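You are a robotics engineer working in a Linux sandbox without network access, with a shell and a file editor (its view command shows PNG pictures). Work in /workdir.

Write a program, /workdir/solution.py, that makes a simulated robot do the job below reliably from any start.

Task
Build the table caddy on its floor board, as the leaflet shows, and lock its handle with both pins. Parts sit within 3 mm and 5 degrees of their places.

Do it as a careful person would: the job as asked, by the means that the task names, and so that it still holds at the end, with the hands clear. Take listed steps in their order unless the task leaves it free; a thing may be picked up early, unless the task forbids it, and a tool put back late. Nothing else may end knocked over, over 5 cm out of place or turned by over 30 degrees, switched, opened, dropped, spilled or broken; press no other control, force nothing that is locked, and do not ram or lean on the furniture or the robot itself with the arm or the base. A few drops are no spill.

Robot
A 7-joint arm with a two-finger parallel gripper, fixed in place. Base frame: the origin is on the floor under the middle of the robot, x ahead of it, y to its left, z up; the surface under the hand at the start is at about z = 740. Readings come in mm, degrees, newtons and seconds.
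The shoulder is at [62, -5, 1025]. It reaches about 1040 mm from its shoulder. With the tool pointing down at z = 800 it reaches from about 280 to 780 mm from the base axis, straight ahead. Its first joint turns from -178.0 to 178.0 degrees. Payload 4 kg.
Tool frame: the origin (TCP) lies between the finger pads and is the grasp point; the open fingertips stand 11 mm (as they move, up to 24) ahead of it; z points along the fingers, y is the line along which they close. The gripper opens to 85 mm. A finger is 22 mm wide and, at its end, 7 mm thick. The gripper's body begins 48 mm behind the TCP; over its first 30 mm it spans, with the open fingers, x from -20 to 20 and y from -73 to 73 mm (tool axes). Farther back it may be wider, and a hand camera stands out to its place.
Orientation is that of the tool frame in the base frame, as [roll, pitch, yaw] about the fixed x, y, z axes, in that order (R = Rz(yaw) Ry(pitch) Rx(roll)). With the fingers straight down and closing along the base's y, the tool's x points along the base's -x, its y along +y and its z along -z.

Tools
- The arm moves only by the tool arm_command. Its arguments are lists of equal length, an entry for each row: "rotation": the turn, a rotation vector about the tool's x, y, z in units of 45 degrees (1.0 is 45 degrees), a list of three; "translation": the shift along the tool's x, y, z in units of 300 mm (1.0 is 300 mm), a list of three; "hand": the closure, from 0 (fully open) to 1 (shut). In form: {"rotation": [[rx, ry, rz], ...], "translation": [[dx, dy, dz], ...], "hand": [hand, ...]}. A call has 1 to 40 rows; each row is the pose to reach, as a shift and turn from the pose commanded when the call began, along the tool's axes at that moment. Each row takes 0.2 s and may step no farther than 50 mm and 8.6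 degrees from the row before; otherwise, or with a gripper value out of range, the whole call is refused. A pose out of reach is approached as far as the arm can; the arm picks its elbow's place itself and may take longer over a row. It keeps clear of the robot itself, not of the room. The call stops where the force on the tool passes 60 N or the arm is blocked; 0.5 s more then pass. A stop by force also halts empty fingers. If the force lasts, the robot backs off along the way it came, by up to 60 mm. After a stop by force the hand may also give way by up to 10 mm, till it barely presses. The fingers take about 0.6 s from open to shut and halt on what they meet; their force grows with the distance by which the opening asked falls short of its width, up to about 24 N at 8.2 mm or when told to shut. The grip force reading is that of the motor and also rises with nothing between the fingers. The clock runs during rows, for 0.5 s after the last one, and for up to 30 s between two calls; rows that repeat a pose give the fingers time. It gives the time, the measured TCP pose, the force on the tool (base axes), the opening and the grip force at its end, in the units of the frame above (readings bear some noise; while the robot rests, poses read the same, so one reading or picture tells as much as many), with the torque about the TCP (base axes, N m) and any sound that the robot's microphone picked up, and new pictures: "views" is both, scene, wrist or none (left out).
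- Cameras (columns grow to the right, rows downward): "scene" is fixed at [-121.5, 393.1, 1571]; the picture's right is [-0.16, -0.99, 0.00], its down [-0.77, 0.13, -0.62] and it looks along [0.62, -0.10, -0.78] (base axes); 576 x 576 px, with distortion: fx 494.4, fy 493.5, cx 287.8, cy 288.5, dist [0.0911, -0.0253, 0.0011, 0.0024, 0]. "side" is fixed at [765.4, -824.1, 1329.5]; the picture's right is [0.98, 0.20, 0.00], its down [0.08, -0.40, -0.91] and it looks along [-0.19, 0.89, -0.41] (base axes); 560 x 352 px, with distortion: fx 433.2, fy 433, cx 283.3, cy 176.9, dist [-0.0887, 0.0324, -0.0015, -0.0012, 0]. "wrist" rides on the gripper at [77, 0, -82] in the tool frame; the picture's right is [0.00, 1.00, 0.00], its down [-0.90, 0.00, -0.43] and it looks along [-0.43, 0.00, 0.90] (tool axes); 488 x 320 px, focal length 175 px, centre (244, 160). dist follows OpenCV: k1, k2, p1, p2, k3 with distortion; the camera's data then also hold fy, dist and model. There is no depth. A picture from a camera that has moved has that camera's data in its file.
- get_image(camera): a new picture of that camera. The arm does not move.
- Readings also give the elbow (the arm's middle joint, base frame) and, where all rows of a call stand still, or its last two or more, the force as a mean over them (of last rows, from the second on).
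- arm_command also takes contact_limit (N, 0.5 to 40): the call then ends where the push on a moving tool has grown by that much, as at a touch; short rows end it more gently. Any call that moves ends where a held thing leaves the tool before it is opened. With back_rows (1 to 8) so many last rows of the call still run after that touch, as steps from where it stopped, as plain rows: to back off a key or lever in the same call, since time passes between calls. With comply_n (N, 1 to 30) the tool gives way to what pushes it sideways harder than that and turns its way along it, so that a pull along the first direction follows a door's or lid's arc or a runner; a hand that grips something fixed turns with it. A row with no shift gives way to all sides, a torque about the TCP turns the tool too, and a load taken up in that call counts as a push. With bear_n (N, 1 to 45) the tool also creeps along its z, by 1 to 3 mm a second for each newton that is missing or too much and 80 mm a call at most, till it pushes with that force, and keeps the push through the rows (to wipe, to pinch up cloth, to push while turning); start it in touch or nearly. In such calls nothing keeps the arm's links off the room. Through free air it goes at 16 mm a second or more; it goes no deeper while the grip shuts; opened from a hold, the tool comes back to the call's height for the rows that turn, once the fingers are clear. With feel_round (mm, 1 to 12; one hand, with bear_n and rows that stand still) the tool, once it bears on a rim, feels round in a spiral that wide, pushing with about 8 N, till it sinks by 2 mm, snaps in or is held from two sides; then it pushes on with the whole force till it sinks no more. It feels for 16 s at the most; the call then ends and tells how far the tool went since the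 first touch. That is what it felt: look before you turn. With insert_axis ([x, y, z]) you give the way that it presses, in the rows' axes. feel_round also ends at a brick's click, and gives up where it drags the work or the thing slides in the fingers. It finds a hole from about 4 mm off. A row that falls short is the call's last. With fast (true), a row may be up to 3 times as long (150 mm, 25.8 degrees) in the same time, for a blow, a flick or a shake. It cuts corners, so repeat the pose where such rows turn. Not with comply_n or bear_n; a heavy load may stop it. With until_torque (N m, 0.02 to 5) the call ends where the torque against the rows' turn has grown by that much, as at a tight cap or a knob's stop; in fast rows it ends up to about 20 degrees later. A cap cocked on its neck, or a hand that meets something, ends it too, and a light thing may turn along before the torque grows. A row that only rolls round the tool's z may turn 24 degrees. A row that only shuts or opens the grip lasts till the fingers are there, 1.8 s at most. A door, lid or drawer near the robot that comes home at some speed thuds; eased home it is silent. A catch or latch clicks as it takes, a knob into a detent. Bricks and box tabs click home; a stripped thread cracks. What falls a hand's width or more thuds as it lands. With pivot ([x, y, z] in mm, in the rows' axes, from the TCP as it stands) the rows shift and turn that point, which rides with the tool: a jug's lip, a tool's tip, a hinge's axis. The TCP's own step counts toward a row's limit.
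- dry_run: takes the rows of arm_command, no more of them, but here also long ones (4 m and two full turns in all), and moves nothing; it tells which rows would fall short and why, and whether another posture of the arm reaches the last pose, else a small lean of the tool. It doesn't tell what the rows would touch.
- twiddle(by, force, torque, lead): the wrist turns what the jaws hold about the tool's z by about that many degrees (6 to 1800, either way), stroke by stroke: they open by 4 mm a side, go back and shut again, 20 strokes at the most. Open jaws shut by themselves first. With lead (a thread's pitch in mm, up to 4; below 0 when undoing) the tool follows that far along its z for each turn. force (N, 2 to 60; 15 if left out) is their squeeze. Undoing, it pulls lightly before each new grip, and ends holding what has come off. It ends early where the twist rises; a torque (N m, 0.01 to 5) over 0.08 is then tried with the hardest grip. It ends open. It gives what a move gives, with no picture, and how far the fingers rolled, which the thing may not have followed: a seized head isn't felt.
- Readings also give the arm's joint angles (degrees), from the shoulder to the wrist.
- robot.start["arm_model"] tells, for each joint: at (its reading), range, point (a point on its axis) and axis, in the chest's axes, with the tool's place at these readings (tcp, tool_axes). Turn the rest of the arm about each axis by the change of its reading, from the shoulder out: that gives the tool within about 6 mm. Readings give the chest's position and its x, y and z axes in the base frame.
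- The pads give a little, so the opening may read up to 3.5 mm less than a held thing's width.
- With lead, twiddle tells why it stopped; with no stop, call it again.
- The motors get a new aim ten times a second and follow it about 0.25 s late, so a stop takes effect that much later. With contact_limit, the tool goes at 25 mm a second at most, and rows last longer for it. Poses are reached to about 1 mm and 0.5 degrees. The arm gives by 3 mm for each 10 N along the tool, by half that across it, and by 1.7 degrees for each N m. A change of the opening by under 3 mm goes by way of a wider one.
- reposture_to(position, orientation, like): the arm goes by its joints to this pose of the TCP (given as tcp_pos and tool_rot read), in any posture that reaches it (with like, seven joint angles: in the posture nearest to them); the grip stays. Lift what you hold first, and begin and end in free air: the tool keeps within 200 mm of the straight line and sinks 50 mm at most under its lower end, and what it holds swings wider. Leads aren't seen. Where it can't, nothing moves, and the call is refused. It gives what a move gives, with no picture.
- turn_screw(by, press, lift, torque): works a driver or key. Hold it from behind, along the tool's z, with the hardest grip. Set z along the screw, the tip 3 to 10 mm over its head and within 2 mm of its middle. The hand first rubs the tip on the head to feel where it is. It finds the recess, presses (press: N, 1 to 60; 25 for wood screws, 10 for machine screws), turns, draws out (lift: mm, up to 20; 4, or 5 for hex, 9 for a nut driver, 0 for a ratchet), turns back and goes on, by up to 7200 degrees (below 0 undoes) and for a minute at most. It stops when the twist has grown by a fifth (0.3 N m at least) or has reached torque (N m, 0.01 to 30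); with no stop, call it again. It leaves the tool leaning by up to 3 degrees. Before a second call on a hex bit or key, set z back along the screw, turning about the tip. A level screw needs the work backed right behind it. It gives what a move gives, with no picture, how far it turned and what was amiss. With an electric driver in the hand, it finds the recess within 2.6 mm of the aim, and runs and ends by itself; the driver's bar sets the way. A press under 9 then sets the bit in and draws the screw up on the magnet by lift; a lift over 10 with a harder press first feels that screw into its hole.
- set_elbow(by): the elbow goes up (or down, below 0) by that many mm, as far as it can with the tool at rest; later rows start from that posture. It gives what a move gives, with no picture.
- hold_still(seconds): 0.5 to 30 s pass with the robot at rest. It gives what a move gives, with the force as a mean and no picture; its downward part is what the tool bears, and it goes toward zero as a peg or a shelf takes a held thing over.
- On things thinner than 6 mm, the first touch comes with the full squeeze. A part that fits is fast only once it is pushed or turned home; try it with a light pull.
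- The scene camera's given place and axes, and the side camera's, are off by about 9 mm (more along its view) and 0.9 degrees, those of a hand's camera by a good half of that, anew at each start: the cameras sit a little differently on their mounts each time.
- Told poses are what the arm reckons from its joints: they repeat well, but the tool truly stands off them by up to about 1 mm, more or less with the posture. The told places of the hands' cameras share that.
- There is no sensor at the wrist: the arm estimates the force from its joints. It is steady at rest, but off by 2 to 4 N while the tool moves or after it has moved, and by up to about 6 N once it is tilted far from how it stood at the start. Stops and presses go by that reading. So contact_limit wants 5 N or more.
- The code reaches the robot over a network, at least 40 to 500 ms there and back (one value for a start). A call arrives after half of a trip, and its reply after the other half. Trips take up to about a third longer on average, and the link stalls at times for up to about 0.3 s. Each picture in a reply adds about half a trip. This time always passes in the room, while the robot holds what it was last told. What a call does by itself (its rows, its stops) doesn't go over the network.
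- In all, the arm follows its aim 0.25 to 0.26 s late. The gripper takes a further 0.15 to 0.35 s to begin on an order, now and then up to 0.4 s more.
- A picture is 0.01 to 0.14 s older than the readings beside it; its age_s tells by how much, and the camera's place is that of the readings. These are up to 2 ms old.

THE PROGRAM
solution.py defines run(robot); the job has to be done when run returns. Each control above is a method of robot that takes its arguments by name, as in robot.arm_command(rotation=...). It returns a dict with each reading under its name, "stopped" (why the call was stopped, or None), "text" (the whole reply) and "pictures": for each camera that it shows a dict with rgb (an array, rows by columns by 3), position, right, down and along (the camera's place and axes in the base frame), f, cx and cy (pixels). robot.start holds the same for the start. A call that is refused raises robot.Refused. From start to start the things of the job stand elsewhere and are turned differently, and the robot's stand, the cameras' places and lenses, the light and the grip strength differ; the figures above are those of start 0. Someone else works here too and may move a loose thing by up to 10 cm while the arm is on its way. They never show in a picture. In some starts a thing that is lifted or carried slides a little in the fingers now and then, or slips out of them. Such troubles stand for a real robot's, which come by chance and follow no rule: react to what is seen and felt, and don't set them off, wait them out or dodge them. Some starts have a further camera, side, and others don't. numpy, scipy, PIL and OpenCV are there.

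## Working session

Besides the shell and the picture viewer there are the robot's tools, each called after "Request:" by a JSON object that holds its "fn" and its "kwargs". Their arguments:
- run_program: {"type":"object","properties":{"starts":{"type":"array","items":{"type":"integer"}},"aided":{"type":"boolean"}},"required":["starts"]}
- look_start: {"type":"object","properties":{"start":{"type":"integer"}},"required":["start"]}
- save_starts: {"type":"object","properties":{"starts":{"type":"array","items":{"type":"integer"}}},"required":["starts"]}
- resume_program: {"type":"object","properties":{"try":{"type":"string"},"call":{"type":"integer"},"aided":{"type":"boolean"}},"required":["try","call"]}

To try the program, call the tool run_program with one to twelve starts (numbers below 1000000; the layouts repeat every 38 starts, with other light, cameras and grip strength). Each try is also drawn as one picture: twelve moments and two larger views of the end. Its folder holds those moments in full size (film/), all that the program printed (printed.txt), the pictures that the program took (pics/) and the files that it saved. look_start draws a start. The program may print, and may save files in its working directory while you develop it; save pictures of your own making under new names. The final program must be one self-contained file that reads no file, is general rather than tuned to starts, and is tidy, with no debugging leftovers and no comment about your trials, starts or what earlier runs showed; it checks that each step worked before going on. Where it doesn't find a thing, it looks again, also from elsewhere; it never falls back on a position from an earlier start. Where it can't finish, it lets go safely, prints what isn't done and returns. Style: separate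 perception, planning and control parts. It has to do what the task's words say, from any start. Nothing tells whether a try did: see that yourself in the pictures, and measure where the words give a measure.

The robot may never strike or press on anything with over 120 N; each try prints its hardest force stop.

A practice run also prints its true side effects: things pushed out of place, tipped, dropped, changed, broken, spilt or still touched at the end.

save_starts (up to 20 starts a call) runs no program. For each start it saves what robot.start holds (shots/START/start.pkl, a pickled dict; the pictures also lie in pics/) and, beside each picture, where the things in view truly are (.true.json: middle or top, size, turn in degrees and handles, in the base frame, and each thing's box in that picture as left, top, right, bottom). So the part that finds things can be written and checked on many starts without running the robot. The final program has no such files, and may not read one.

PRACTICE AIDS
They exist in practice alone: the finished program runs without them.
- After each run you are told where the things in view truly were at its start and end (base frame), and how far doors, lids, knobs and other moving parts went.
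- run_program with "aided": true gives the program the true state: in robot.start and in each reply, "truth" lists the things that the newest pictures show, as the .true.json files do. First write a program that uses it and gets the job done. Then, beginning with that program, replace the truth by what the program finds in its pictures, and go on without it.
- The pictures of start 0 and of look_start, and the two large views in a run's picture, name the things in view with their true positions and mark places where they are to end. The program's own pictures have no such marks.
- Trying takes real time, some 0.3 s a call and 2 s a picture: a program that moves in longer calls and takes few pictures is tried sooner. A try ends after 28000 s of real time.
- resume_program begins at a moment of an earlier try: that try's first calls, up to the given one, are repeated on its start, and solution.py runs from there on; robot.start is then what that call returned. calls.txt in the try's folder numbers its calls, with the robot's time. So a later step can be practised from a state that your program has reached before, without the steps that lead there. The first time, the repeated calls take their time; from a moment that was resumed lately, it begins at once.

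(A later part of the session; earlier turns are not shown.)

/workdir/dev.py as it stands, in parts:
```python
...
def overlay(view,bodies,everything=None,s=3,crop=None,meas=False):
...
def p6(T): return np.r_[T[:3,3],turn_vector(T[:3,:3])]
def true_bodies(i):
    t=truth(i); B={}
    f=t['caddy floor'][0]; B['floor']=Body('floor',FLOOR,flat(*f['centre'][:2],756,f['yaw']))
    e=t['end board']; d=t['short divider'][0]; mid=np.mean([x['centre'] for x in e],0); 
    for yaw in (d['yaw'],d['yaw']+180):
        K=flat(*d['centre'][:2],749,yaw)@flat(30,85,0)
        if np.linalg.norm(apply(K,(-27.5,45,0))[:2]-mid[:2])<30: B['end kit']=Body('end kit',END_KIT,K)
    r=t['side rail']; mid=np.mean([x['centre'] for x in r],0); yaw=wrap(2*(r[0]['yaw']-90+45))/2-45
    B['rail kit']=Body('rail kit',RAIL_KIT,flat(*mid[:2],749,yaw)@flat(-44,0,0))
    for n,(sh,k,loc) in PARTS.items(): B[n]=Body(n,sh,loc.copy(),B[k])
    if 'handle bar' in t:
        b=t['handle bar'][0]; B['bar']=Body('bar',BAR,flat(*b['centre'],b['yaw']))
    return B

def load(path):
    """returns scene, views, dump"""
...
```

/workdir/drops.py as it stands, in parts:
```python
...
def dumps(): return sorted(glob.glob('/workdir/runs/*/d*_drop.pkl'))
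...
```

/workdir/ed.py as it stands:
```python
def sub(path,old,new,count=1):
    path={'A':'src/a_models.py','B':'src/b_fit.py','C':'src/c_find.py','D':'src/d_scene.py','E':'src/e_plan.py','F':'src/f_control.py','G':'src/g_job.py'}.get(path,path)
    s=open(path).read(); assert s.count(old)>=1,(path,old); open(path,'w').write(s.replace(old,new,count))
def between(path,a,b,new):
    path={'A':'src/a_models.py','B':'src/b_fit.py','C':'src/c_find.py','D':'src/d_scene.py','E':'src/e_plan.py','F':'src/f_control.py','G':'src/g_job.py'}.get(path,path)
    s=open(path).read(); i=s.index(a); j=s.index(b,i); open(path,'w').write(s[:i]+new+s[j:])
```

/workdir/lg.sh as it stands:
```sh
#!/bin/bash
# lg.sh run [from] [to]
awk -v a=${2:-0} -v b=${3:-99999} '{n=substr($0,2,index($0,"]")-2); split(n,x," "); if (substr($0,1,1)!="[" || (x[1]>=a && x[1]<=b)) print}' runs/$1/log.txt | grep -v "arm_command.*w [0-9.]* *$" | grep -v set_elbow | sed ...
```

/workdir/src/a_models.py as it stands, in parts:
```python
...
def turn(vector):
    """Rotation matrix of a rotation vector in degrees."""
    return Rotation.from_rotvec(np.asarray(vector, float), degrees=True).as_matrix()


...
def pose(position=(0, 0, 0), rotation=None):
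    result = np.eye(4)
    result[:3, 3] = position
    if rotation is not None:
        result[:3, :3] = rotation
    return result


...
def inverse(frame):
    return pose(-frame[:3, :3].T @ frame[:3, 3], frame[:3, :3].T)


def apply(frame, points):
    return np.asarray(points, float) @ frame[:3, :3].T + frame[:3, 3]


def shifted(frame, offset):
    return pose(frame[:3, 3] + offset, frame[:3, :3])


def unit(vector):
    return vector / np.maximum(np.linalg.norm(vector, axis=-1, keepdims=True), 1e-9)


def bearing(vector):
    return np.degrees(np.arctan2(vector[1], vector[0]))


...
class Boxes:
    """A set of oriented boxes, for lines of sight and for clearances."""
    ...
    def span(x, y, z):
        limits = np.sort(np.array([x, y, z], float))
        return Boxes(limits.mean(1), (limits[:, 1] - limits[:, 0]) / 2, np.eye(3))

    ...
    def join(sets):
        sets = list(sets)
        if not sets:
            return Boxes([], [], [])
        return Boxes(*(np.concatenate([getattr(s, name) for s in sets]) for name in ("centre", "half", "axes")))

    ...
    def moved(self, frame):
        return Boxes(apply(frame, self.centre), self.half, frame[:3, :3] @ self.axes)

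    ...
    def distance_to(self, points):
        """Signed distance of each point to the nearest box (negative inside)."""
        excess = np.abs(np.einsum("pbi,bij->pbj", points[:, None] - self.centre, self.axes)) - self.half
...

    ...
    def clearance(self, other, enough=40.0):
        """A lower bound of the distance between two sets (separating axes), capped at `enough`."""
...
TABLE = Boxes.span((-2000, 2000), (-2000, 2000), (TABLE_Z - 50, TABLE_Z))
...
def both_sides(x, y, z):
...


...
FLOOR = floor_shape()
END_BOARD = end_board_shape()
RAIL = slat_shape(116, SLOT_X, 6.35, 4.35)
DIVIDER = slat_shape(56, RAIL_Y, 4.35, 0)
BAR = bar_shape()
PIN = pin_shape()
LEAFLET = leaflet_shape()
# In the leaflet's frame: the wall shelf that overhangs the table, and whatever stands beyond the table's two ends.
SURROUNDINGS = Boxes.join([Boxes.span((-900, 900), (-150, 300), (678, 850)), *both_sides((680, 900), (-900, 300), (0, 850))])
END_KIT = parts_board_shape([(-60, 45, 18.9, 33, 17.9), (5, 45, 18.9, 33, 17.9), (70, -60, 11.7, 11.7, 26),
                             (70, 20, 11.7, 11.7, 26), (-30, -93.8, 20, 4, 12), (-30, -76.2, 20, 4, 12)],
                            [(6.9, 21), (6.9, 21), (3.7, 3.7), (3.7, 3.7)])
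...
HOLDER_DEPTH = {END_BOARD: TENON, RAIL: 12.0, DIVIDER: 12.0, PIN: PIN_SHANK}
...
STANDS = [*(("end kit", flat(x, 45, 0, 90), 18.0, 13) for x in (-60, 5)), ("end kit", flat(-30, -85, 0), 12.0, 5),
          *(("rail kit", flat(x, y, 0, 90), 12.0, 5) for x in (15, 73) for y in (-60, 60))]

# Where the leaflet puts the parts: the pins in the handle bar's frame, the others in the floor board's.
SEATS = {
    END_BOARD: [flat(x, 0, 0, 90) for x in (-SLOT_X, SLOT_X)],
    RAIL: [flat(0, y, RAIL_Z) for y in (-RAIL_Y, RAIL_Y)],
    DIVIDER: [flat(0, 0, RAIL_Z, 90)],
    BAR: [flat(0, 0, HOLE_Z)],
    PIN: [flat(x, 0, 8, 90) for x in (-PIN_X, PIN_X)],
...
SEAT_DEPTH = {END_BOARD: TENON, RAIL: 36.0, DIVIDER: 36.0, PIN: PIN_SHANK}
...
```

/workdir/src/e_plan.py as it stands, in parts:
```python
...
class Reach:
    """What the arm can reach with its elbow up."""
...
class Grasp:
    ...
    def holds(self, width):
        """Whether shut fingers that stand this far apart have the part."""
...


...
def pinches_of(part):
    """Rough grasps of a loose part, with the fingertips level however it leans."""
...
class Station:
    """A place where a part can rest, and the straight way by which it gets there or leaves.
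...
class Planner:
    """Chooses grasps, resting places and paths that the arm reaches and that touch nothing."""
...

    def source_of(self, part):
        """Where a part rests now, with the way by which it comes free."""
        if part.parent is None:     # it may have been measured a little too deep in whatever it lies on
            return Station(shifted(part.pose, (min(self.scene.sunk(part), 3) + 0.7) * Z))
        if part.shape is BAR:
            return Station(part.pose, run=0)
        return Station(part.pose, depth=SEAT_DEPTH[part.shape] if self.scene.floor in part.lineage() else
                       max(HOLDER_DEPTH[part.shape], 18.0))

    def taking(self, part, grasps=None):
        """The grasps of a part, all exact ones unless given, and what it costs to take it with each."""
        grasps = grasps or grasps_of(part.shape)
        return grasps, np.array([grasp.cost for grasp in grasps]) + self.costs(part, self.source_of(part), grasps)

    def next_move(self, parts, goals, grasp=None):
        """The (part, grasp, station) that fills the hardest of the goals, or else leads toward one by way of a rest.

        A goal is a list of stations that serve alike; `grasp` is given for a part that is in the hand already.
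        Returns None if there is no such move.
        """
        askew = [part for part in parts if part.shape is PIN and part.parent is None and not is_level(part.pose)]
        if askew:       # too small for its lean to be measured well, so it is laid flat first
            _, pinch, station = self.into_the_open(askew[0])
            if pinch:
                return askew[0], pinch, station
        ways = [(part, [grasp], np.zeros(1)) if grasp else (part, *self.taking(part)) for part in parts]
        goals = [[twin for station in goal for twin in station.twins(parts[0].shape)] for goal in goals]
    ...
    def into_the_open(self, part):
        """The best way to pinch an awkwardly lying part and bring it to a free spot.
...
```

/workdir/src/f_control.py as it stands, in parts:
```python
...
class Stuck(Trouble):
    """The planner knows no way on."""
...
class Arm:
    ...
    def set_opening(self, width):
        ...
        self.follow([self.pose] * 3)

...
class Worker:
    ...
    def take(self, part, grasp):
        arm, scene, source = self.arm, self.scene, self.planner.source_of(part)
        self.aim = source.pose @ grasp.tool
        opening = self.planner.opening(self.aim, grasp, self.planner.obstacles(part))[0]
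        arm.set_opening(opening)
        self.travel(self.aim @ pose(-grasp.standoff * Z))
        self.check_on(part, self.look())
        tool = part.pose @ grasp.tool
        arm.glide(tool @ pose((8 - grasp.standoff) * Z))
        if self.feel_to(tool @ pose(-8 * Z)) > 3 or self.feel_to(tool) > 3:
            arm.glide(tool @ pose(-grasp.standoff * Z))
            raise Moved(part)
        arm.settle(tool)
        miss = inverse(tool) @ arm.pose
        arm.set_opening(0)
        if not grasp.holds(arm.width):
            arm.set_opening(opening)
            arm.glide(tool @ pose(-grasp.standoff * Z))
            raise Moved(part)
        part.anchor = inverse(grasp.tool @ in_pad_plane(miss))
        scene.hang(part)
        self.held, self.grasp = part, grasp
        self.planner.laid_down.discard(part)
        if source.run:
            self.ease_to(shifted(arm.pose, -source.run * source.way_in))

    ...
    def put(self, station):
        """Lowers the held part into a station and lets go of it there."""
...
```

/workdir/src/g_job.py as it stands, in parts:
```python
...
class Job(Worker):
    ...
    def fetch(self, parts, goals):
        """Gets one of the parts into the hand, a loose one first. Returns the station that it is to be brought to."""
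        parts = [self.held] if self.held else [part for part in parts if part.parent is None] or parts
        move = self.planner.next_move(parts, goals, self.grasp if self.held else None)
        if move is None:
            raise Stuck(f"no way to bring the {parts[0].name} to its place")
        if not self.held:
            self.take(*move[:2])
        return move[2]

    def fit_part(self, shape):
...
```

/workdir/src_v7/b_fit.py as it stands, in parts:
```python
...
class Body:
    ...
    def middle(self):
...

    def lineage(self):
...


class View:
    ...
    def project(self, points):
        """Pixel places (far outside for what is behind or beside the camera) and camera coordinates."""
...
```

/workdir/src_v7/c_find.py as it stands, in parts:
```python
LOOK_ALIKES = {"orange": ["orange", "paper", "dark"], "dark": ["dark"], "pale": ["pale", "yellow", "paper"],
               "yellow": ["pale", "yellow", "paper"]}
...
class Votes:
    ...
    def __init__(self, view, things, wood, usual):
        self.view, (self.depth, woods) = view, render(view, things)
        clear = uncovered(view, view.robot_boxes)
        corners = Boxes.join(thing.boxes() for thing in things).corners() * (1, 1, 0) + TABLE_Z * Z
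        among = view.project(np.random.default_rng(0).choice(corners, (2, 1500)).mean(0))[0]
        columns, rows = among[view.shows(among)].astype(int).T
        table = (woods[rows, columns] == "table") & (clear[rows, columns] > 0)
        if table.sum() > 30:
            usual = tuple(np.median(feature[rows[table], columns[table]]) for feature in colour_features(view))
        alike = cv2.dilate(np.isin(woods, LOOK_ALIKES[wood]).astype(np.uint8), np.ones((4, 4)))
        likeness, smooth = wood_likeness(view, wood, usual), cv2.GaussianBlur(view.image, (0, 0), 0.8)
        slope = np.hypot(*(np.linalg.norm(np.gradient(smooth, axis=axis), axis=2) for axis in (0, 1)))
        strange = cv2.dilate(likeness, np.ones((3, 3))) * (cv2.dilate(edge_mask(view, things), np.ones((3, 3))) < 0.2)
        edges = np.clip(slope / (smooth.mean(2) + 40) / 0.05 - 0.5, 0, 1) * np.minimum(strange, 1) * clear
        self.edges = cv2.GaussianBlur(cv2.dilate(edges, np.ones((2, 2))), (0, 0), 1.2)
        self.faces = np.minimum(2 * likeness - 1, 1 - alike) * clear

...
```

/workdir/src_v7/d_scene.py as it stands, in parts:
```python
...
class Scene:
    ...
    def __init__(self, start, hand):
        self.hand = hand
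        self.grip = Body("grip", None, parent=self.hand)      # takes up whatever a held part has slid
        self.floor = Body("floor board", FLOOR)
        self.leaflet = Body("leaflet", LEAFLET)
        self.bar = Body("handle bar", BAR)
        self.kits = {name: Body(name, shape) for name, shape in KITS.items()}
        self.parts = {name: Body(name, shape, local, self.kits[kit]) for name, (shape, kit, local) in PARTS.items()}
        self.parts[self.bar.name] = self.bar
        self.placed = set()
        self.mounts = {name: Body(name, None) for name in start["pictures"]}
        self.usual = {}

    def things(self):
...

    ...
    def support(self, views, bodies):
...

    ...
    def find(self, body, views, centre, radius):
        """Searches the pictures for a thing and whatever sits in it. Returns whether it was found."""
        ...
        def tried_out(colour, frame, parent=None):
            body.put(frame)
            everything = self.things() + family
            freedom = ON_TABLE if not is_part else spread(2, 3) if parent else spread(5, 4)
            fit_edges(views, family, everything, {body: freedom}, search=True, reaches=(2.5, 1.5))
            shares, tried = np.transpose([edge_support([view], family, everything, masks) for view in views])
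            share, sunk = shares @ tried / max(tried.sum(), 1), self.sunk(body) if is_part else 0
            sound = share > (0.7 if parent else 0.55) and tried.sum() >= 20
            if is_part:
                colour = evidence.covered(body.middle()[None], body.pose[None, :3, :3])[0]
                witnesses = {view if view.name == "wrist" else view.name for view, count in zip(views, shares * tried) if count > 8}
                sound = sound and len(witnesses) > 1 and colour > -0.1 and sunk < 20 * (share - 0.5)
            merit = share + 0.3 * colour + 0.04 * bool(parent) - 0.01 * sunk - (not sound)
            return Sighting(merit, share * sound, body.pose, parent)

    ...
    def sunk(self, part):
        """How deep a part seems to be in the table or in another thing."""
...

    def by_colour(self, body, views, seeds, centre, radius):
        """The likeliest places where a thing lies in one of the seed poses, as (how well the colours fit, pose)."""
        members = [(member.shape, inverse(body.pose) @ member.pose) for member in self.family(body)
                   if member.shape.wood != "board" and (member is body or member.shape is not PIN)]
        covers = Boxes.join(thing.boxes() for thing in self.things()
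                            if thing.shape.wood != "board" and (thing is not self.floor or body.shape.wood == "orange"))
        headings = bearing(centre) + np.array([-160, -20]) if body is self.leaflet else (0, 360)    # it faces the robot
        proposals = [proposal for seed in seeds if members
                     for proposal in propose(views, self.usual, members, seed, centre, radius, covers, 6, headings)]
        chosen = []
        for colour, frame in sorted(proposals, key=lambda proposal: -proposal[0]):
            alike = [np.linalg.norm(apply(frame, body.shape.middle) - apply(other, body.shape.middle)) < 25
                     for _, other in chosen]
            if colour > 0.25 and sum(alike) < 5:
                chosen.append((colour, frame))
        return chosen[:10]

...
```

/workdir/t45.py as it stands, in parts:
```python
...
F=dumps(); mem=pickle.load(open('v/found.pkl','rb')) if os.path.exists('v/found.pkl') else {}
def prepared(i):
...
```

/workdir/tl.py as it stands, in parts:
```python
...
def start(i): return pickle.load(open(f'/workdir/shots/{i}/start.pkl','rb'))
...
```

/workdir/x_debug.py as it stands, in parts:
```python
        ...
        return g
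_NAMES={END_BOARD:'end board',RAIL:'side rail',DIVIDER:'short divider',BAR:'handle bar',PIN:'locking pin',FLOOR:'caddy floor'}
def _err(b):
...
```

```bash
cd /workdir && ./lg.sh 022_start310 340 640 | grep -v "hold \|follow_up.*True\|taken\|arm_command\|EXAMINE" | cut -c1-135 | head -60
```

```text
[348 640] TAKE pin 2 w16 tip[0. 12. 5.] tilt15
[361 669] PUT handle bar [106. 0. 8. -0. -0. -90.] w16 tip[0. 12. 5.] tilt15
[362 676] DROP pin 2 [521.21 440.21 1006.58]
[366 685] TROUBLE the pin 2 is not where it was
[366 685] SEEK pin 2 [558.73 396.79 992.88]
[376 696] find pin 2 True [716.43 478.26 781.5 107.18 -82.83 94.28] 0.97 err [202.8 18.4 24.2] tilt 117
[388 719] find pin 2 True [728.66 438.97 795.59 44.69 151.86 21.38] 0.74 err [214.2 -17.5 36.1] tilt 117
[388 719] TAKE pin 2 ROUGH w16 tip[5. -6. 7.] tilt30
[393 735] follow_up pin 2 False moved [0. 0. 0. 0. 0. 0.] barx 0.8 wr0.30/21 sc0.58/12 err [214.2 -17.5 36.1] tilt 117
[393 735] TROUBLE the pin 2 is not where it was
[393 735] SEEK pin 2 [730.23 439.55 792.07]
[415 767] find pin 2 True [714.21 472.96 781.8 52.23 66.2 -31.06] 0.83 err [200.3 12.7 26.3] tilt 117
[415 767] TROUBLE no way to bring the pin 2 to its place
[420 798] follow_up pin 2 False moved [0. 0. 0. 0. 0. 0.] barx 0.6 sc0.80/16 wr0.89/9 si0.86/7 err [200.3 12.7 26.3] tilt 117
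[420 798] SEEK pin 2 [716.3 469.7 782.27]
[442 830] find pin 2 True [714.83 476.08 785.8 54.37 95.05 -37.24] 0.88 err [200.9 15.9 28.7] tilt 117
[442 830] TROUBLE no way to bring the pin 2 to its place
[447 860] SEEK pin 2 [717.22 474.14 784.67]
[469 892] find pin 2 True [714.7 476.23 783.34 49.99 87.87 -40.98] 0.92 err [200.8 16. 26.8] tilt 117
[469 892] TROUBLE no way to bring the pin 2 to its place
[474 920] SEEK pin 2 [716.68 471.48 783.42]
[496 952] find pin 2 True [719.8 474.93 779.38 -19.06 -74.03 -71.36] 0.97 err [201.7 21. 24.7] tilt 117
[496 952] TROUBLE no way to bring the pin 2 to its place
[501 977] follow_up pin 2 False moved [0. 0. 0. 0. 0. 0.] barx 0.9 sc0.89/9 wr0.00/0 si1.00/2 err [201.7 21. 24.7] tilt 117
[501 977] SEEK pin 2 [717.74 477.98 780.67]
[523 1009] find pin 2 True [728.86 441.46 791.05 -14.46 -13.63 129.82] 0.89 err [211.8 -15.9 38.8] tilt 117
[523 1009] TAKE pin 2 ROUGH w17 tip[2. 4. 19.] tilt30
[536 1042] TROUBLE the pin 2 is not where it was
[536 1042] SEEK pin 2 [728.99 442.31 794.22]
[558 1074] find pin 2 True [728.62 443.77 789.87 12.9 -10.1 -48.33] 0.84 err [211.7 -13.7 37.6] tilt 117
[558 1074] TAKE pin 2 ROUGH w16 tip[-1. -4. 19.] tilt30
[571 1106] TROUBLE the pin 2 is not where it was
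[571 1106] SEEK pin 2 [728.25 444.84 793.15]
[594 1140] find pin 2 True [728.51 444.03 789.91 11.75 -9.65 -50.51] 0.81 err [211.6 -13.4 37.7] tilt 117
[594 1140] TAKE pin 2 ROUGH w16 tip[-1. -4. 19.] tilt30
[607 1172] TROUBLE the pin 2 is not where it was
[607 1172] SEEK pin 2 [728.41 444.23 792.98]
[629 1203] find pin 2 True [729.05 439.9 797.98 19.36 -9.43 -42.93] 0.82 err [212. -18. 45.6] tilt 117
[629 1203] TAKE pin 2 ROUGH w16 tip[-0. -3. 20.] tilt30
[634 1218] follow_up pin 2 False moved [0. 0. 0. 0. 0. 0.] barx 0.9 wr0.42/23 sc0.70/10 err [212. -18. 45.6] tilt 117
[634 1218] TROUBLE the pin 2 is not where it was
[634 1218] SEEK pin 2 [728.02 438.95 801.62]
```

View /workdir/runs/022_start310/film.png

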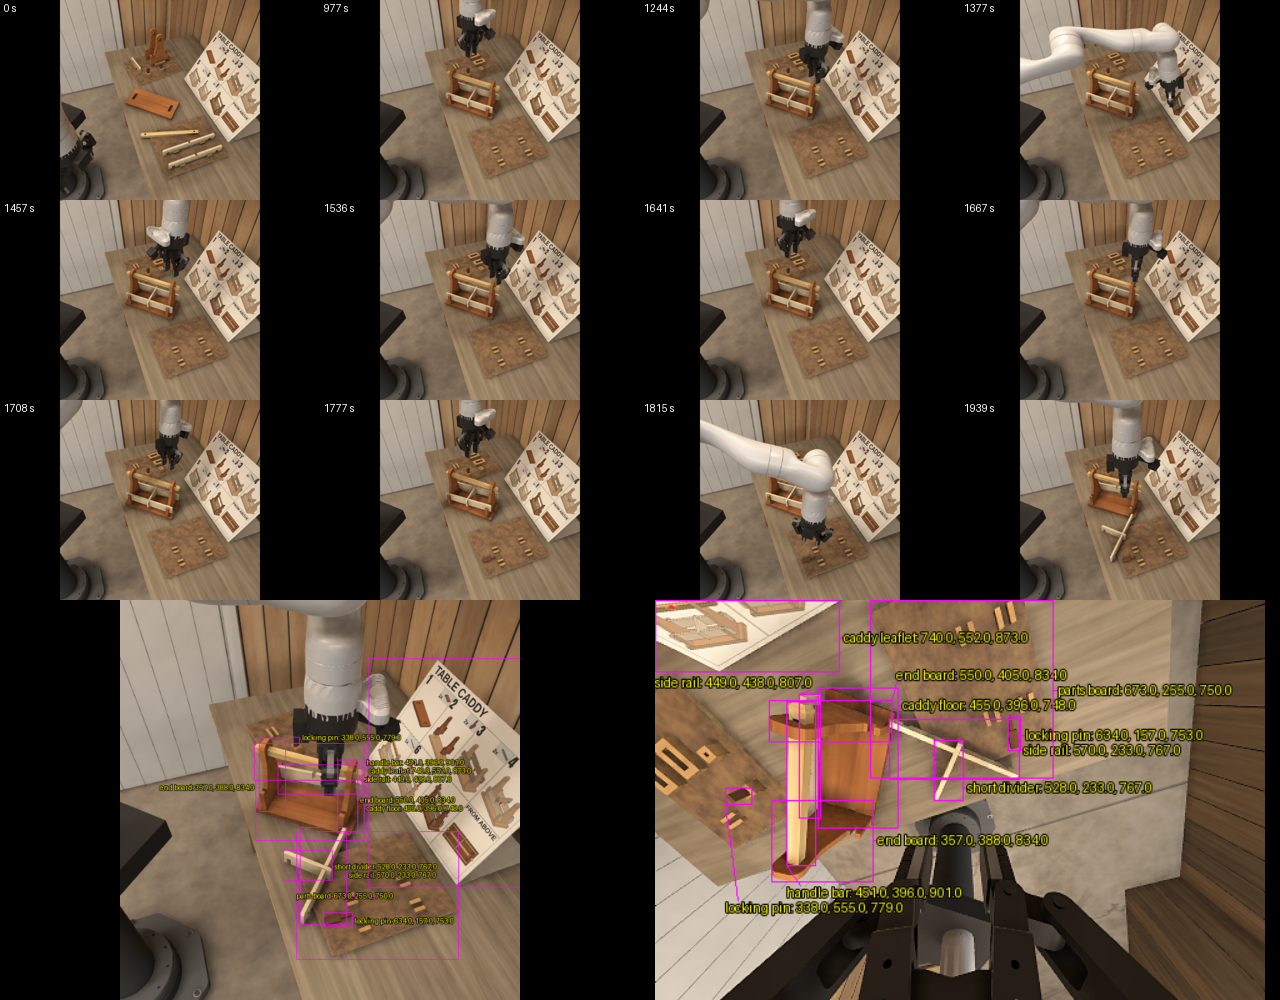

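```bash
cd /workdir && ./lg.sh 022_start310 660 970 | grep -v "hold \|taken\|arm_command\|EXAMINE" | grep -v "pin 2 True \[7\|SEEK pin 2" | cut -c1-150 | tail -42; cat o1.txt
```

```text
[786 1510] TROUBLE the pin 2 is not where it was
[796 1522] follow_up pin 2 True moved [1.45 0.23 1.34 0.01 0.02 -0.09] barx 0.7 wr0.75/8 sc0.94/16 wr1.00/1 err [213.7 -14.3 36.8] tilt 117
[808 1542] TAKE pin 2 ROUGH w17 tip[1. -3. 19.] tilt30
[813 1562] follow_up pin 2 True moved [0.67 0.66 -0.03 -0.6 -0.52 0.31] barx 0.7 wr0.74/19 sc1.00/5 err [213.5 -13.2 35.6] tilt 117
[821 1577] TROUBLE the pin 2 is not where it was
[831 1589] follow_up pin 2 True moved [1.21 -0.13 3.41 1.34 1.1 8.36] barx 0.7 wr0.78/9 sc1.00/15 wr0.00/0 err [213.5 -15.2 38.7] tilt 117
[843 1608] TROUBLE no way to bring the pin 2 to its place
[848 1640] follow_up floor board True moved [-0.06 0.09 -0. -0.01 -0.01 0. ] barx 0.8 sc0.88/103 wr0.88/41 si0.96/49 err [0.3 0.8 0.1] tilt 0
[848 1640] follow_up end kit True moved [0.01 -0.21 0. -0.01 -0. 0. ] barx 0.8 sc0.82/149 wr0.93/105 si0.93/209 
[848 1640] follow_up pin 2 False moved [0. 0. 0. 0. 0. 0.] barx 0.8 sc1.00/9 wr0.00/0 si1.00/2 err [202.2 22. 24. ] tilt 117
[858 1654] follow_up pin 2 True moved [1.66 -0.27 -0.14 -0.44 -0.28 0.28] barx 0.8 wr0.86/7 sc1.00/9 wr0.00/0 err [201.7 20.9 25.2] tilt 117
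[870 1673] find pin 2 False [719.79 474.92 779.85 -17.28 -73.68 -73.37] 0.96 err [201.7 20.9 25.2] tilt 117
[875 1686] find pin 2 True [517.03 454.2 756.86 -115.78 -4.85 -2.17] 0.94 err [1. 0.7 -0.8] tilt 117
[887 1714] find pin 2 True [516.83 455.64 760.82 -19.35 -150.43 -80.22] 0.95 err [0.7 1.9 2.7] tilt 117
[887 1714] TAKE pin 2 ROUGH w16 tip[-0. -1. 33.] tilt0
[892 1734] follow_up pin 2 True moved [0.28 -0.36 0.67 -0.5 -1.29 -0.09] barx 0.8 wr0.94/43 sc0.00/0 err [0.4 2.3 2.1] tilt 117
[899 1748] PUT None [632.23 155.16 771.42 107.92 -61.87 -15.61] ROUGH w16 tip[-0. -1. 33.] tilt0
[899 1748] LAY [632.23 155.16 771.42 107.92 -61.87 -15.61]
[907 1770] follow_up pin 2 True moved [-19.06 -1.77 -0.59 0.46 7.11 -2.33] barx 0.8 wr0.72/23 sc0.00/0 err [-14.3 10.9 7.9] tilt 90
[907 1770] TROUBLE the pin 2 has shifted
[912 1777] follow_up floor board True moved [0.61 -3.62 0.15 0.1 0.01 -1.56] barx -4.0 sc0.94/100 wr0.64/40 si1.00/49 err [0. 0.2 0.3] tilt 0
[912 1777] follow_up end kit True moved [0.32 0.39 -0.05 -0.02 -0. 0.02] barx -4.0 sc0.79/150 wr0.95/103 si0.92/209 
[912 1777] follow_up pin 2 False moved [0. 0. 0. -0. 0. 0.] barx -4.0 sc0.34/24 wr0.00/0 si0.50/10 err [-14.3 10.9 7.9] tilt 90
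[922 1791] follow_up pin 2 False moved [0. 0. 0. -0. 0. 0.] barx -4.0 wr0.41/11 sc0.31/24 wr0.43/13 err [-14.3 10.9 7.9] tilt 90
[922 1791] find pin 2 True [637.33 159.11 755.04 -5.25 -94.08 71.3 ] 0.97 err [0.4 -0.5 2.3] tilt 90
[934 1814] find pin 2 True [638.11 158.86 754.92 -6.57 -98.85 67.89] 0.92 err [1.1 -0.7 1.8] tilt 90
[934 1814] follow_up end board 1 True moved [0.77 -0.06 -0.37 -2.55 0.16 0.06] barx -3.8 sc0.93/56 wr0.96/27 si0.93/67 err [0.2 1.1 -0.5] tilt 3
[934 1814] follow_up side rail 1 False moved [0. 0. 0. 0. 0. 0.] barx -3.8 sc0.48/64 wr0.42/54 si0.83/23 err [2.2 0.4 -9.1] tilt 5
[934 1814] find side rail 1 True [443.67 347.65 806.77 0.24 -5.19 0.3 ] 0.97 err [0.7 0.7 -0.2] tilt 5
[934 1814] follow_up side rail 2 False moved [0. 0. 0. 0. 0. 0.] barx -3.8 sc0.43/7 wr0.37/42 si0.63/46 err [3.4 0.3 -9.1] tilt 5
[934 1814] find side rail 2 False [445.4 431.33 797.9 -0.08 -0.11 0.27] 0.46 err [3.4 0.3 -9.1] tilt 5
[934 1814] follow_up divider False moved [0. 0. 0. 0. 0. 0.] barx -3.8 sc0.52/25 wr0.67/21 si0.75/23 err [2.9 -0.3 -9.2] tilt 5
[934 1814] find divider True [443.03 389.95 806.25 -3.78 -3.59 90.51] 0.91 err [0. 1. -0.7] tilt 5
[934 1814] TAKE side rail 1 ROUGH w8 tip[-109. 0. 6.] tilt45
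[939 1855] follow_up side rail 1 True moved [-0.36 -0.21 0.59 -0.11 -0. -0.05] barx -3.8 wr0.97/40 sc1.00/92 err [0.3 0.4 0.3] tilt 5
[946 1869] PUT None [571.69 227.87 777.85 4.27 -3.89 90.23] ROUGH w8 tip[-109. 0. 6.] tilt45
[946 1869] LAY [571.69 227.87 777.85 4.27 -3.89 90.23]
[954 1892] follow_up side rail 1 True moved [2.38 1.03 -0.24 -0.61 0.63 1.18] barx -3.8 wr0.74/74 sc0.78/97 err [1.3 -3.4 10.5] tilt 0
[954 1892] TAKE side rail 1 ROUGH w9 tip[-1. 0. -9.] tilt0
[960 1929] follow_up side rail 1 True moved [0.5 1.1 -0.83 1.29 -1.67 0.04] barx -3.8 wr0.76/140 sc0.75/60 err [0.2 -2.9 9.7] tilt 0
[963 1936] TROUBLE the side rail 1 is not where it was
[964 1939] cpu 419.743762844
0 ok room 27 13s p:w16t15[12,5] p:w16t0[-9,5]
2 ok room 1 12s e:w12t8 p:w16t15[12,5] p:w16t0[9,5]
4 ok room 10 10s e:w12t15 p:w16t15[12,5] p:w16t0[8,5]
```

```bash
cd /workdir && export OMP_NUM_THREADS=1 OPENBLAS_NUM_THREADS=1 && cat > e16.py <<'EOF'
from ed import *
sub('C','''LOOK_ALIKES = {"orange": ["orange", "paper", "dark"], "dark": ["dark"], "pale"''','''LOOK_ALIKES = {"orange": ["orange", "paper", "dark"], "dark": ["dark", "paper"], "pale"''')
sub('C',"* np.minimum(strange, 1) * clear\n","* np.minimum(strange, 1) * clear\n        edges[woods == \"paper\"] = 0      # the leaflet's drawings\n")
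sub('D','''                sound = sound and len(witnesses) > 1 and colour > -0.1 and sunk < 20 * (share - 0.5)
            merit = share + 0.3 * colour + 0.04 * bool(parent) - 0.01 * sunk - (not sound)
''','''                sound = sound and len(witnesses) > 1 and colour > -0.1 and sunk < 20 * (share - 0.5) and self.borne(body)
            misses = sum(np.linalg.norm(spot - body.middle()) < 20 for spot in self.empty_spots)
            merit = share + 0.3 * colour + 0.04 * bool(parent) - 0.01 * sunk - 0.12 * misses - (not sound)
''')
sub('D','''        self.placed = set()
''','''        self.placed = set()
        self.empty_spots = []       # where the fingers have closed on nothing
''')
sub('D','''    def by_colour(self''','''    def borne(self, part):
        """Whether a part is over the table, and on it or on a thing that can bear it."""
        others = [thing.boxes() for thing in self.things() if thing is not self.leaflet and part not in thing.lineage()]
        place = apply(inverse(self.leaflet.pose), part.middle()[None])
        over_table = self.leaflet not in self.placed or TABLE_TOP.distance_to(place * (1, 1, 0))[0] < 30
        return over_table and part.boxes().clearance(Boxes.join([TABLE] + others)) < 12

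    def by_colour(self''')
sub('A','''# In the leaflet's frame: the wall shelf that overhangs the table, and whatever stands beyond the table's two ends.
''','''
# In the leaflet's frame: the table top, and the wall shelf over it with whatever stands beyond the table's two ends.
TABLE_TOP = Boxes.span((-600, 600), (-400, 250), (-1, 1))
''')
sub('A','''*both_sides((680, 900), (-900, 300), (0, 850))])
''','''*both_sides((680, 900), (-900, 300), (0, 850))])

''')
sub('F','''        if not grasp.holds(arm.width):
            arm.set_opening(opening)
''','''        if not grasp.holds(arm.width):
            if arm.width < 3:
                scene.empty_spots.append(part.middle())
            arm.set_opening(opening)
''')
between('E','    def source_of(self, part):','    def taking','''    def source_of(self, part):
        """Where a part rests now, with the way by which it comes free."""
        if part.parent is None:
            return self.way_out(part)
        if part.shape is BAR:
            return Station(part.pose, run=0)
        return Station(part.pose, depth=SEAT_DEPTH[part.shape] if self.scene.floor in part.lineage() else
                       max(HOLDER_DEPTH[part.shape], STAND_DEPTH))

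    def way_out(self, part):
        """A loose part's station: it is lifted straight, or first drawn out from under whatever would catch it."""
        frame = shifted(part.pose, (min(self.scene.sunk(part), 3) + 0.7) * Z)    # it may be measured a little too deep
        boxes, obstacles = part.shape.boxes.moved(frame), self.obstacles(part)
        heading = bearing(frame[:3, :3] @ part.shape.long_axis)
        ways = [(22.0, Z)] + [(run, unit(turn(Z * (heading + yaw)) @ X + 0.2 * Z))
                              for run in (15.0, 30.0, 50.0, 80.0) for yaw in (0, 180, 90, 270, 45, 135, 225, 315)]

        def catch(run, way):
            steps = [way * length for length in np.arange(4, run, 4)] + [way * run + rise * Z for rise in range(0, 160, 5)]
            return -Boxes.join(boxes.moved(pose(step)) for step in steps).clearance(obstacles, 2)

        allowed = max(-boxes.clearance(obstacles), 0) + 1.5
        run, way = next((choice for choice in ways if catch(*choice) < allowed), ways[0])
        return Station(frame, way_in=-way, run=run)

''')
sub('A','''# Where the leaflet puts the parts''','''STAND_DEPTH = max(stand[2] for stand in STANDS)

# Where the leaflet puts the parts''')
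sub('A','''for y in (-60, 60))]

STAND_DEPTH''','''for y in (-60, 60))]
STAND_DEPTH''')
sub('G','''        parts = [self.held] if self.held else [part for part in parts if part.parent is None] or parts
        move = self.planner.next_move(parts, goals, self.grasp if self.held else None)
        if move is None:
            raise Stuck(f"no way to bring the {parts[0].name} to its place")
        if not self.held:
            self.take(*move[:2])
        return move[2]
''','''        choices = [[self.held]] if self.held else [[part for part in parts if (part.parent is None) is loose]
                                                   for loose in (True, False)]
        for choice in filter(None, choices):
            move = self.planner.next_move(choice, goals, self.grasp if self.held else None)
            if move:
                if not self.held:
                    self.take(*move[:2])
                return move[2]
        raise Stuck(f"no way to bring the {(self.held or parts[0]).name} to its place")
''')
EOF
python e16.py; cat t45.py; cat o1.txt
```

```text
from drops import *
import os
F=dumps(); mem=pickle.load(open('v/found.pkl','rb')) if os.path.exists('v/found.pkl') else {}
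def prepared(i):
    f=F[i]; sc,views,d=load(f)
    for g,(n,T) in mem.items():
        if g<f and os.path.dirname(g)==os.path.dirname(f): sc.B[n].put(T); sc.placed.add(sc.B[n])
    return sc,views,d
if __name__=='__main__':
  for i in eval(sys.argv[1]):
    sc,views,d=prepared(i); name,spot,nfar,c=d['extra']; b=sc.B[name]; b0=b.pose
    if not c: continue
    tilt=c[0]['tilt']; c=np.array(c[0]['centre'],float); out=f'{i:2d} {name[:9]:9s} tilt{tilt:4d}'
    for vs,cen,rad in ((views[:nfar],spot,240),(views[nfar:],c+(8,-5,0),130)):
        b.put(b0); t=time.time(); r=sc.find(b,vs,cen,rad); t=time.time()-t; e=np.linalg.norm(b.middle()-c)
        out+=f' |{t:3.0f}s {"ok " if r and e<4 else "BAD" if r else "-- "} e{np.round(b.middle()-c).astype(int)} t{np.degrees(np.arccos(b.pose[2,2])):4.0f} sup{sc.support(vs,[b])[0]:.2f} sunk{sc.sunk(b):.1f}'
    if r and e<4: mem[F[i]]=(name,b.pose); pickle.dump({**(pickle.load(open('v/found.pkl','rb')) if os.path.exists('v/found.pkl') else {}),**mem},open('v/found.pkl','wb'))
    print(out,flush=True)
0 ok room 27 13s p:w16t15[12,5] p:w16t0[-9,5]
2 ok room 1 12s e:w12t8 p:w16t15[12,5] p:w16t0[9,5]
4 ok room 10 10s e:w12t15 p:w16t15[12,5] p:w16t0[8,5]
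6 ok room 14 7s e:w12t23 e:w12t23 p:w16t15[12,5] p:w16t0[-9,5]
8 ok room 12 10s e:w12t8 h:w16t15 p:w16t0[8,5] p:w16t0[-9,5]
10 ok room 6 10s e:w12t8 p:w16t0[-9,5] p:w16t0[8,5]
```

```bash
cd /workdir && export OMP_NUM_THREADS=1 OPENBLAS_NUM_THREADS=1 && pkill -f sim.py; sed -i 's/for rise in range(0, 160, 5)/for rise in range(0, 40, 4)/' src/e_plan.py && cat > t60.py <<'EOF'
from dev import *
for f in sys.argv[1:]:
    sc,views,d=load(f'runs/{f}_find.pkl'); name,a=d['extra']; b=sc.B[name]; t=time.time(); r=sc.find(b,views,*a)
    nm={END_BOARD:'end board',RAIL:'side rail',DIVIDER:'short divider',BAR:'handle bar',PIN:'locking pin',FLOOR:'caddy floor'}[b.shape]
    e=min((b.middle()-x['centre'] for x in d['truth'] if x['name']==nm),key=np.linalg.norm,default=None)
    print(f,name,r,b.middle(),'err',e,f'{sc.support(views,[b])[0]:.2f} {time.time()-t:.0f}s',flush=True)
EOF
cat > t61.py <<'EOF'
from dev import *
sc,views,d=load('runs/022_start310/d892_up.pkl'); pl=Planner(sc,Reach(start(310%38))); p=sc.parts['pin 2']
s=pl.source_of(p); print(p6(inverse(sc.floor.pose)@p.pose),s.way_in,s.run,pl.into_the_open(p)[0])
sc,views,d=load('runs/022_start304/d216_up.pkl'); pl=Planner(sc,Reach(start(304%38))); p=sc.parts['side rail 2']
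s=pl.source_of(p); print(np.round(inverse(sc.kits['rail kit'].pose)@p.pose,2),s.way_in,s.run)
for gs in (None,pinches_of(p)):
    g,c=pl.taking(p,gs); print(len(g),np.isfinite(c).sum())
sc.parts['side rail 1'].put(sc.floor.pose@SEATS[RAIL][0],sc.floor)
for gs in (None,pinches_of(p)):
    g,c=pl.taking(p,gs); print(len(g),np.isfinite(c).sum())
print(collections.Counter((x.width) for x in g))
EOF
python t60.py 022_start310/d{376,415,442} 022_start308/d{256,283} > o2.txt & python t61.py; wait; cat o2.txt
```

```text
[  73.65   60.31    4.77  -22.04 -150.68  -80.92] [ 0.03 -0.98 -0.2 ] 15.0 1.6675779012191847
[[-0.    0.46 -0.89 36.69]
 [-1.   -0.   -0.    5.48]
 [-0.    0.89  0.46 11.89]
 [ 0.    0.    0.    1.  ]] [ 0.  0. -1.] 22.0
438 0
802 0
438 0
802 174
Counter({36: 802})
022_start310/d376 pin 2 False [558.73 396.79 992.88] err [ 42.73 -60.21 236.88] 0.51 4s
022_start310/d415 pin 2 False [729.38 438.64 792.38] err [213.38 -18.36  36.38] 0.51 7s
022_start310/d442 pin 2 False [716.84 469.77 782.76] err [200.84  12.77  26.76] 0.68 3s
022_start308/d256 handle bar False [192.04 305.   901.64] err [103.04  57.   893.64] 0.28 8s
022_start308/d283 handle bar False [ 179.12  198.16 1021.89] err [  90.12  -49.84 1013.89] 0.53 6s
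```

```bash
cd /workdir && export OMP_NUM_THREADS=1 OPENBLAS_NUM_THREADS=1 && python -c "
from drops import *; print(len(dumps()))"; (timeout 560 python t45.py "range(0,len(F),2)" > o1.txt 2>&1 &) ; timeout 560 python t45.py "range(1,len(F),2)" > o2.txt 2>&1; sleep 15; cat o1.txt o2.txt | sort -n | awk '{n++} !/ok .*ok /{print} END{print n}'
```

```text
28
 2 pin 1     tilt 116 |  6s BAD e[10 -4  5] t 117 sup0.83 sunk3.2 |  6s BAD e[ 6 -1  2] t 118 sup0.83 sunk1.1
26 divider   tilt  90 |  6s BAD e[-1  2  7] t 105 sup0.88 sunk1.3 |  2s ok  e[0 1 0] t  88 sup0.96 sunk0.5
27 pin 2     tilt   0 |  5s BAD e[-3  6 21] t 169 sup0.66 sunk0.0 |  5s BAD e[-4  2  8] t 167 sup0.82 sunk0.0
27
```

```bash
cd /workdir && export OMP_NUM_THREADS=1 OPENBLAS_NUM_THREADS=1 && cat > t62.py <<'EOF'
from t45 import *
rows=[]
for i in (2,27):
    sc,views,d=prepared(i); name,spot,nfar,c=d['extra']; b=sc.B[name]; c=np.array(c[0]['centre'],float); print(F[i],c,apply(inverse(sc.floor.pose),c))
    vs=views[nfar:]; sc.find(b,vs,c+(8,-5,0),130); ims=[]
    for v in vs[:5]:
        p=np.clip(v.project(c)[0],30,v.size-30).astype(int); ims.append(overlay(v,[b],sc.things(),4,(p[0]-30,p[1]-30,p[0]+30,p[1]+30)))
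    while len(ims)<5: ims.append(ims[0]*0)
    rows.append(np.hstack(ims))
cv2.imwrite('v/a.png',np.vstack(rows)[...,::-1])
EOF
python t62.py
```

```text
/workdir/runs/019_start201/d149_drop.pkl [343. 368. 756.] [ -1.16 -65.15   0.79]
/workdir/runs/019_start211/d236_drop.pkl [389. 380. 784.] [ 22.97 -21.33  28.26]
```

View /workdir/v/a.png

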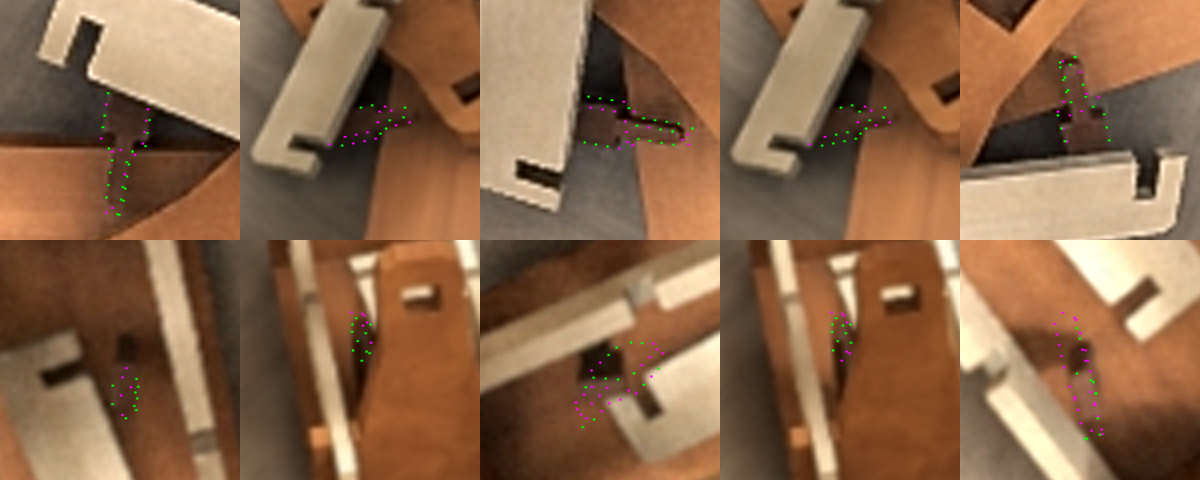

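```bash
cd /workdir && ls && wc -l src/*.py && cat build.py && cat sim.py
```

```text
build.py
dev.py
drops.py
e1.py
e10.py
e11.py
e12.py
e13.py
e14.py
e15.py
e16.py
e2.py
e3.py
e4.py
e5.py
e6.py
e7.py
e8.py
e9.py
ed.py
lg.sh
mkclose.py
mkprobe.py
o1.txt
o2.txt
pics
rect.py
runs
sheet.py
shots
sim.py
simdrop.py
solution.py
src
src_v1
src_v2
src_v3
src_v4
src_v5
src_v6
src_v7
start0
summ.py
t1.py
t10.py
t10b.py
t11.py
t12.py
t13.py
t14.py
t15.py
t16.py
t17.py
t18.py
t19.py
t2.py
t20.py
t21.py
t22.py
t23.py
t24.py
t25.py
t26.py
t27.py
t28.py
t29.py
t3.py
t30.py
t31.py
t32.py
t33.py
t34.py
t35.py
t36.py
t37.py
t38.py
t39.py
t4.py
t40.py
t41.py
t42.py
t43.py
t44.py
t45.py
t46.py
t47.py
t48.py
t49.py
t5.py
t50.py
t51.py
t52.py
t53.py
t54.py
t55.py
t56.py
t57.py
t58.py
t59.py
t6.py
t60.py
t61.py
t62.py
t7.py
t8.py
t9.py
tl.py
v
x_collect.py
x_debug.py
x_fault.py
x_probe.py
x_survey.py
x_up.py
   410 src/a_models.py
   264 src/b_fit.py
   244 src/c_find.py
   451 src/d_scene.py
   502 src/e_plan.py
   426 src/f_control.py
   249 src/g_job.py
  2546 total
import glob,sys
s=''.join(open(f).read() for f in sorted(glob.glob('/workdir/src/[a-z]_*.py'))).rstrip()+'\n'
for extra in sys.argv[1:]: s+='\n\n'+open(extra).read()
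open('/workdir/solution.py','w').write(s); compile(s,'solution.py','exec'); print(len(s.splitlines()),'lines')
"""Kinematic dry run of the job logic."""
from dev import *
import sys
class R:
    class Refused(Exception): pass
    def __init__(s,i): s.start=start(i)
LEAF=pickle.load(open('v/leaf.pkl','rb'))
def setup(i):
    job=Job(R(i)); sc=job.scene; B=true_bodies(i); t=truth(i)
    sc.floor.put(B['floor'].pose); 
    for k in KITS: sc.kits[k].put(B[k].pose)
    if 'bar' in B: sc.bar.put(B['bar'].pose)
    else: return None
    L=LEAF[i]; mid=apply(L,LEAFLET.middle)[:2] if i!=21 else (560,534)
    sc.leaflet.put(flat(*mid,741,-45)@pose((0,-72,0)))
    sc.placed|={sc.floor,sc.leaflet,sc.bar,*sc.kits.values()}
    arm=job.arm; job.log=[]; job.minroom=99
    def follow(path,**k):
        path=np.array(list(path)); rooms,rolls=job.reach.judge(np.concatenate([arm.pose[None],path])); rolls=np.unwrap(rolls,period=360)
        arm.joints=list(arm.joints); arm.joints[6]+=rolls[-1]-rolls[0]; arm.pose=arm.hand.local=path[-1]; job.minroom=min(job.minroom,rooms.min()); return True
    arm.follow=follow
    def set_opening(w): arm.width=w if w else job.want
    arm.set_opening=set_opening
    arm.pose=arm.hand.local=job.lookout(sc.floor.middle(),1000,60); arm.joints=[0]*6+[job.reach.judge(arm.pose[None])[1][0]]
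    job.look=lambda *a:[]; job.check_on=lambda *a,**k:None; job.measure_hold=lambda *a:Hold(True,False,False); job.raise_elbow=lambda:None; job.inspect=lambda:None
    sc.follow_up=lambda *a,**k:True; sc.follow_drag=lambda *a:0.0; sc.follow_hold=lambda *a,**k:(True,0); job.seek=lambda *a:None
    def push_in(st,off): follow([job.carrying(st.pose)]); return 0
    job.push_in=push_in
    take=job.take
    def tk(part,g): job.want=g.width; take(part,g)
    job.take=tk
    lg=job.let_go
    def let_go(st):
        g=job.grasp; job.log.append(f"{job.held.name[:1]}{'' if st.parent in (sc.floor,sc.bar) else '>'+(st.parent.name[0] if st.parent else 'T')}:w{g.width:.0f}t{np.degrees(np.arccos(min(1,-(st.pose@g.tool)[2,2]))):.0f}"+(str(np.round(apply(g.tool,Z*fingertip(g.width))[1:]).astype(int).tolist()).replace(' ','') if job.held.shape is PIN else '')); lg(st)
    job.let_go=let_go
    def tinit(s,*a): Exception.__init__(s,*a); job.log.append('!!'+str(a[0])[:25])
    Trouble.__init__=tinit
    return job
def go(job):
    try: job.build(); return 'ok'
    except GiveUp as e: return 'FAIL'
if __name__=='__main__':
    for i in eval(sys.argv[1]):
        t=time.time(); job=setup(i)
        if job is None: print(i,'no truth'); continue
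        r=go(job); print(i,r,f'room {job.minroom:.0f} {time.time()-t:.0f}s',' '.join(x for x in job.log if not x.endswith('t0') or '>' in x),flush=True)
```

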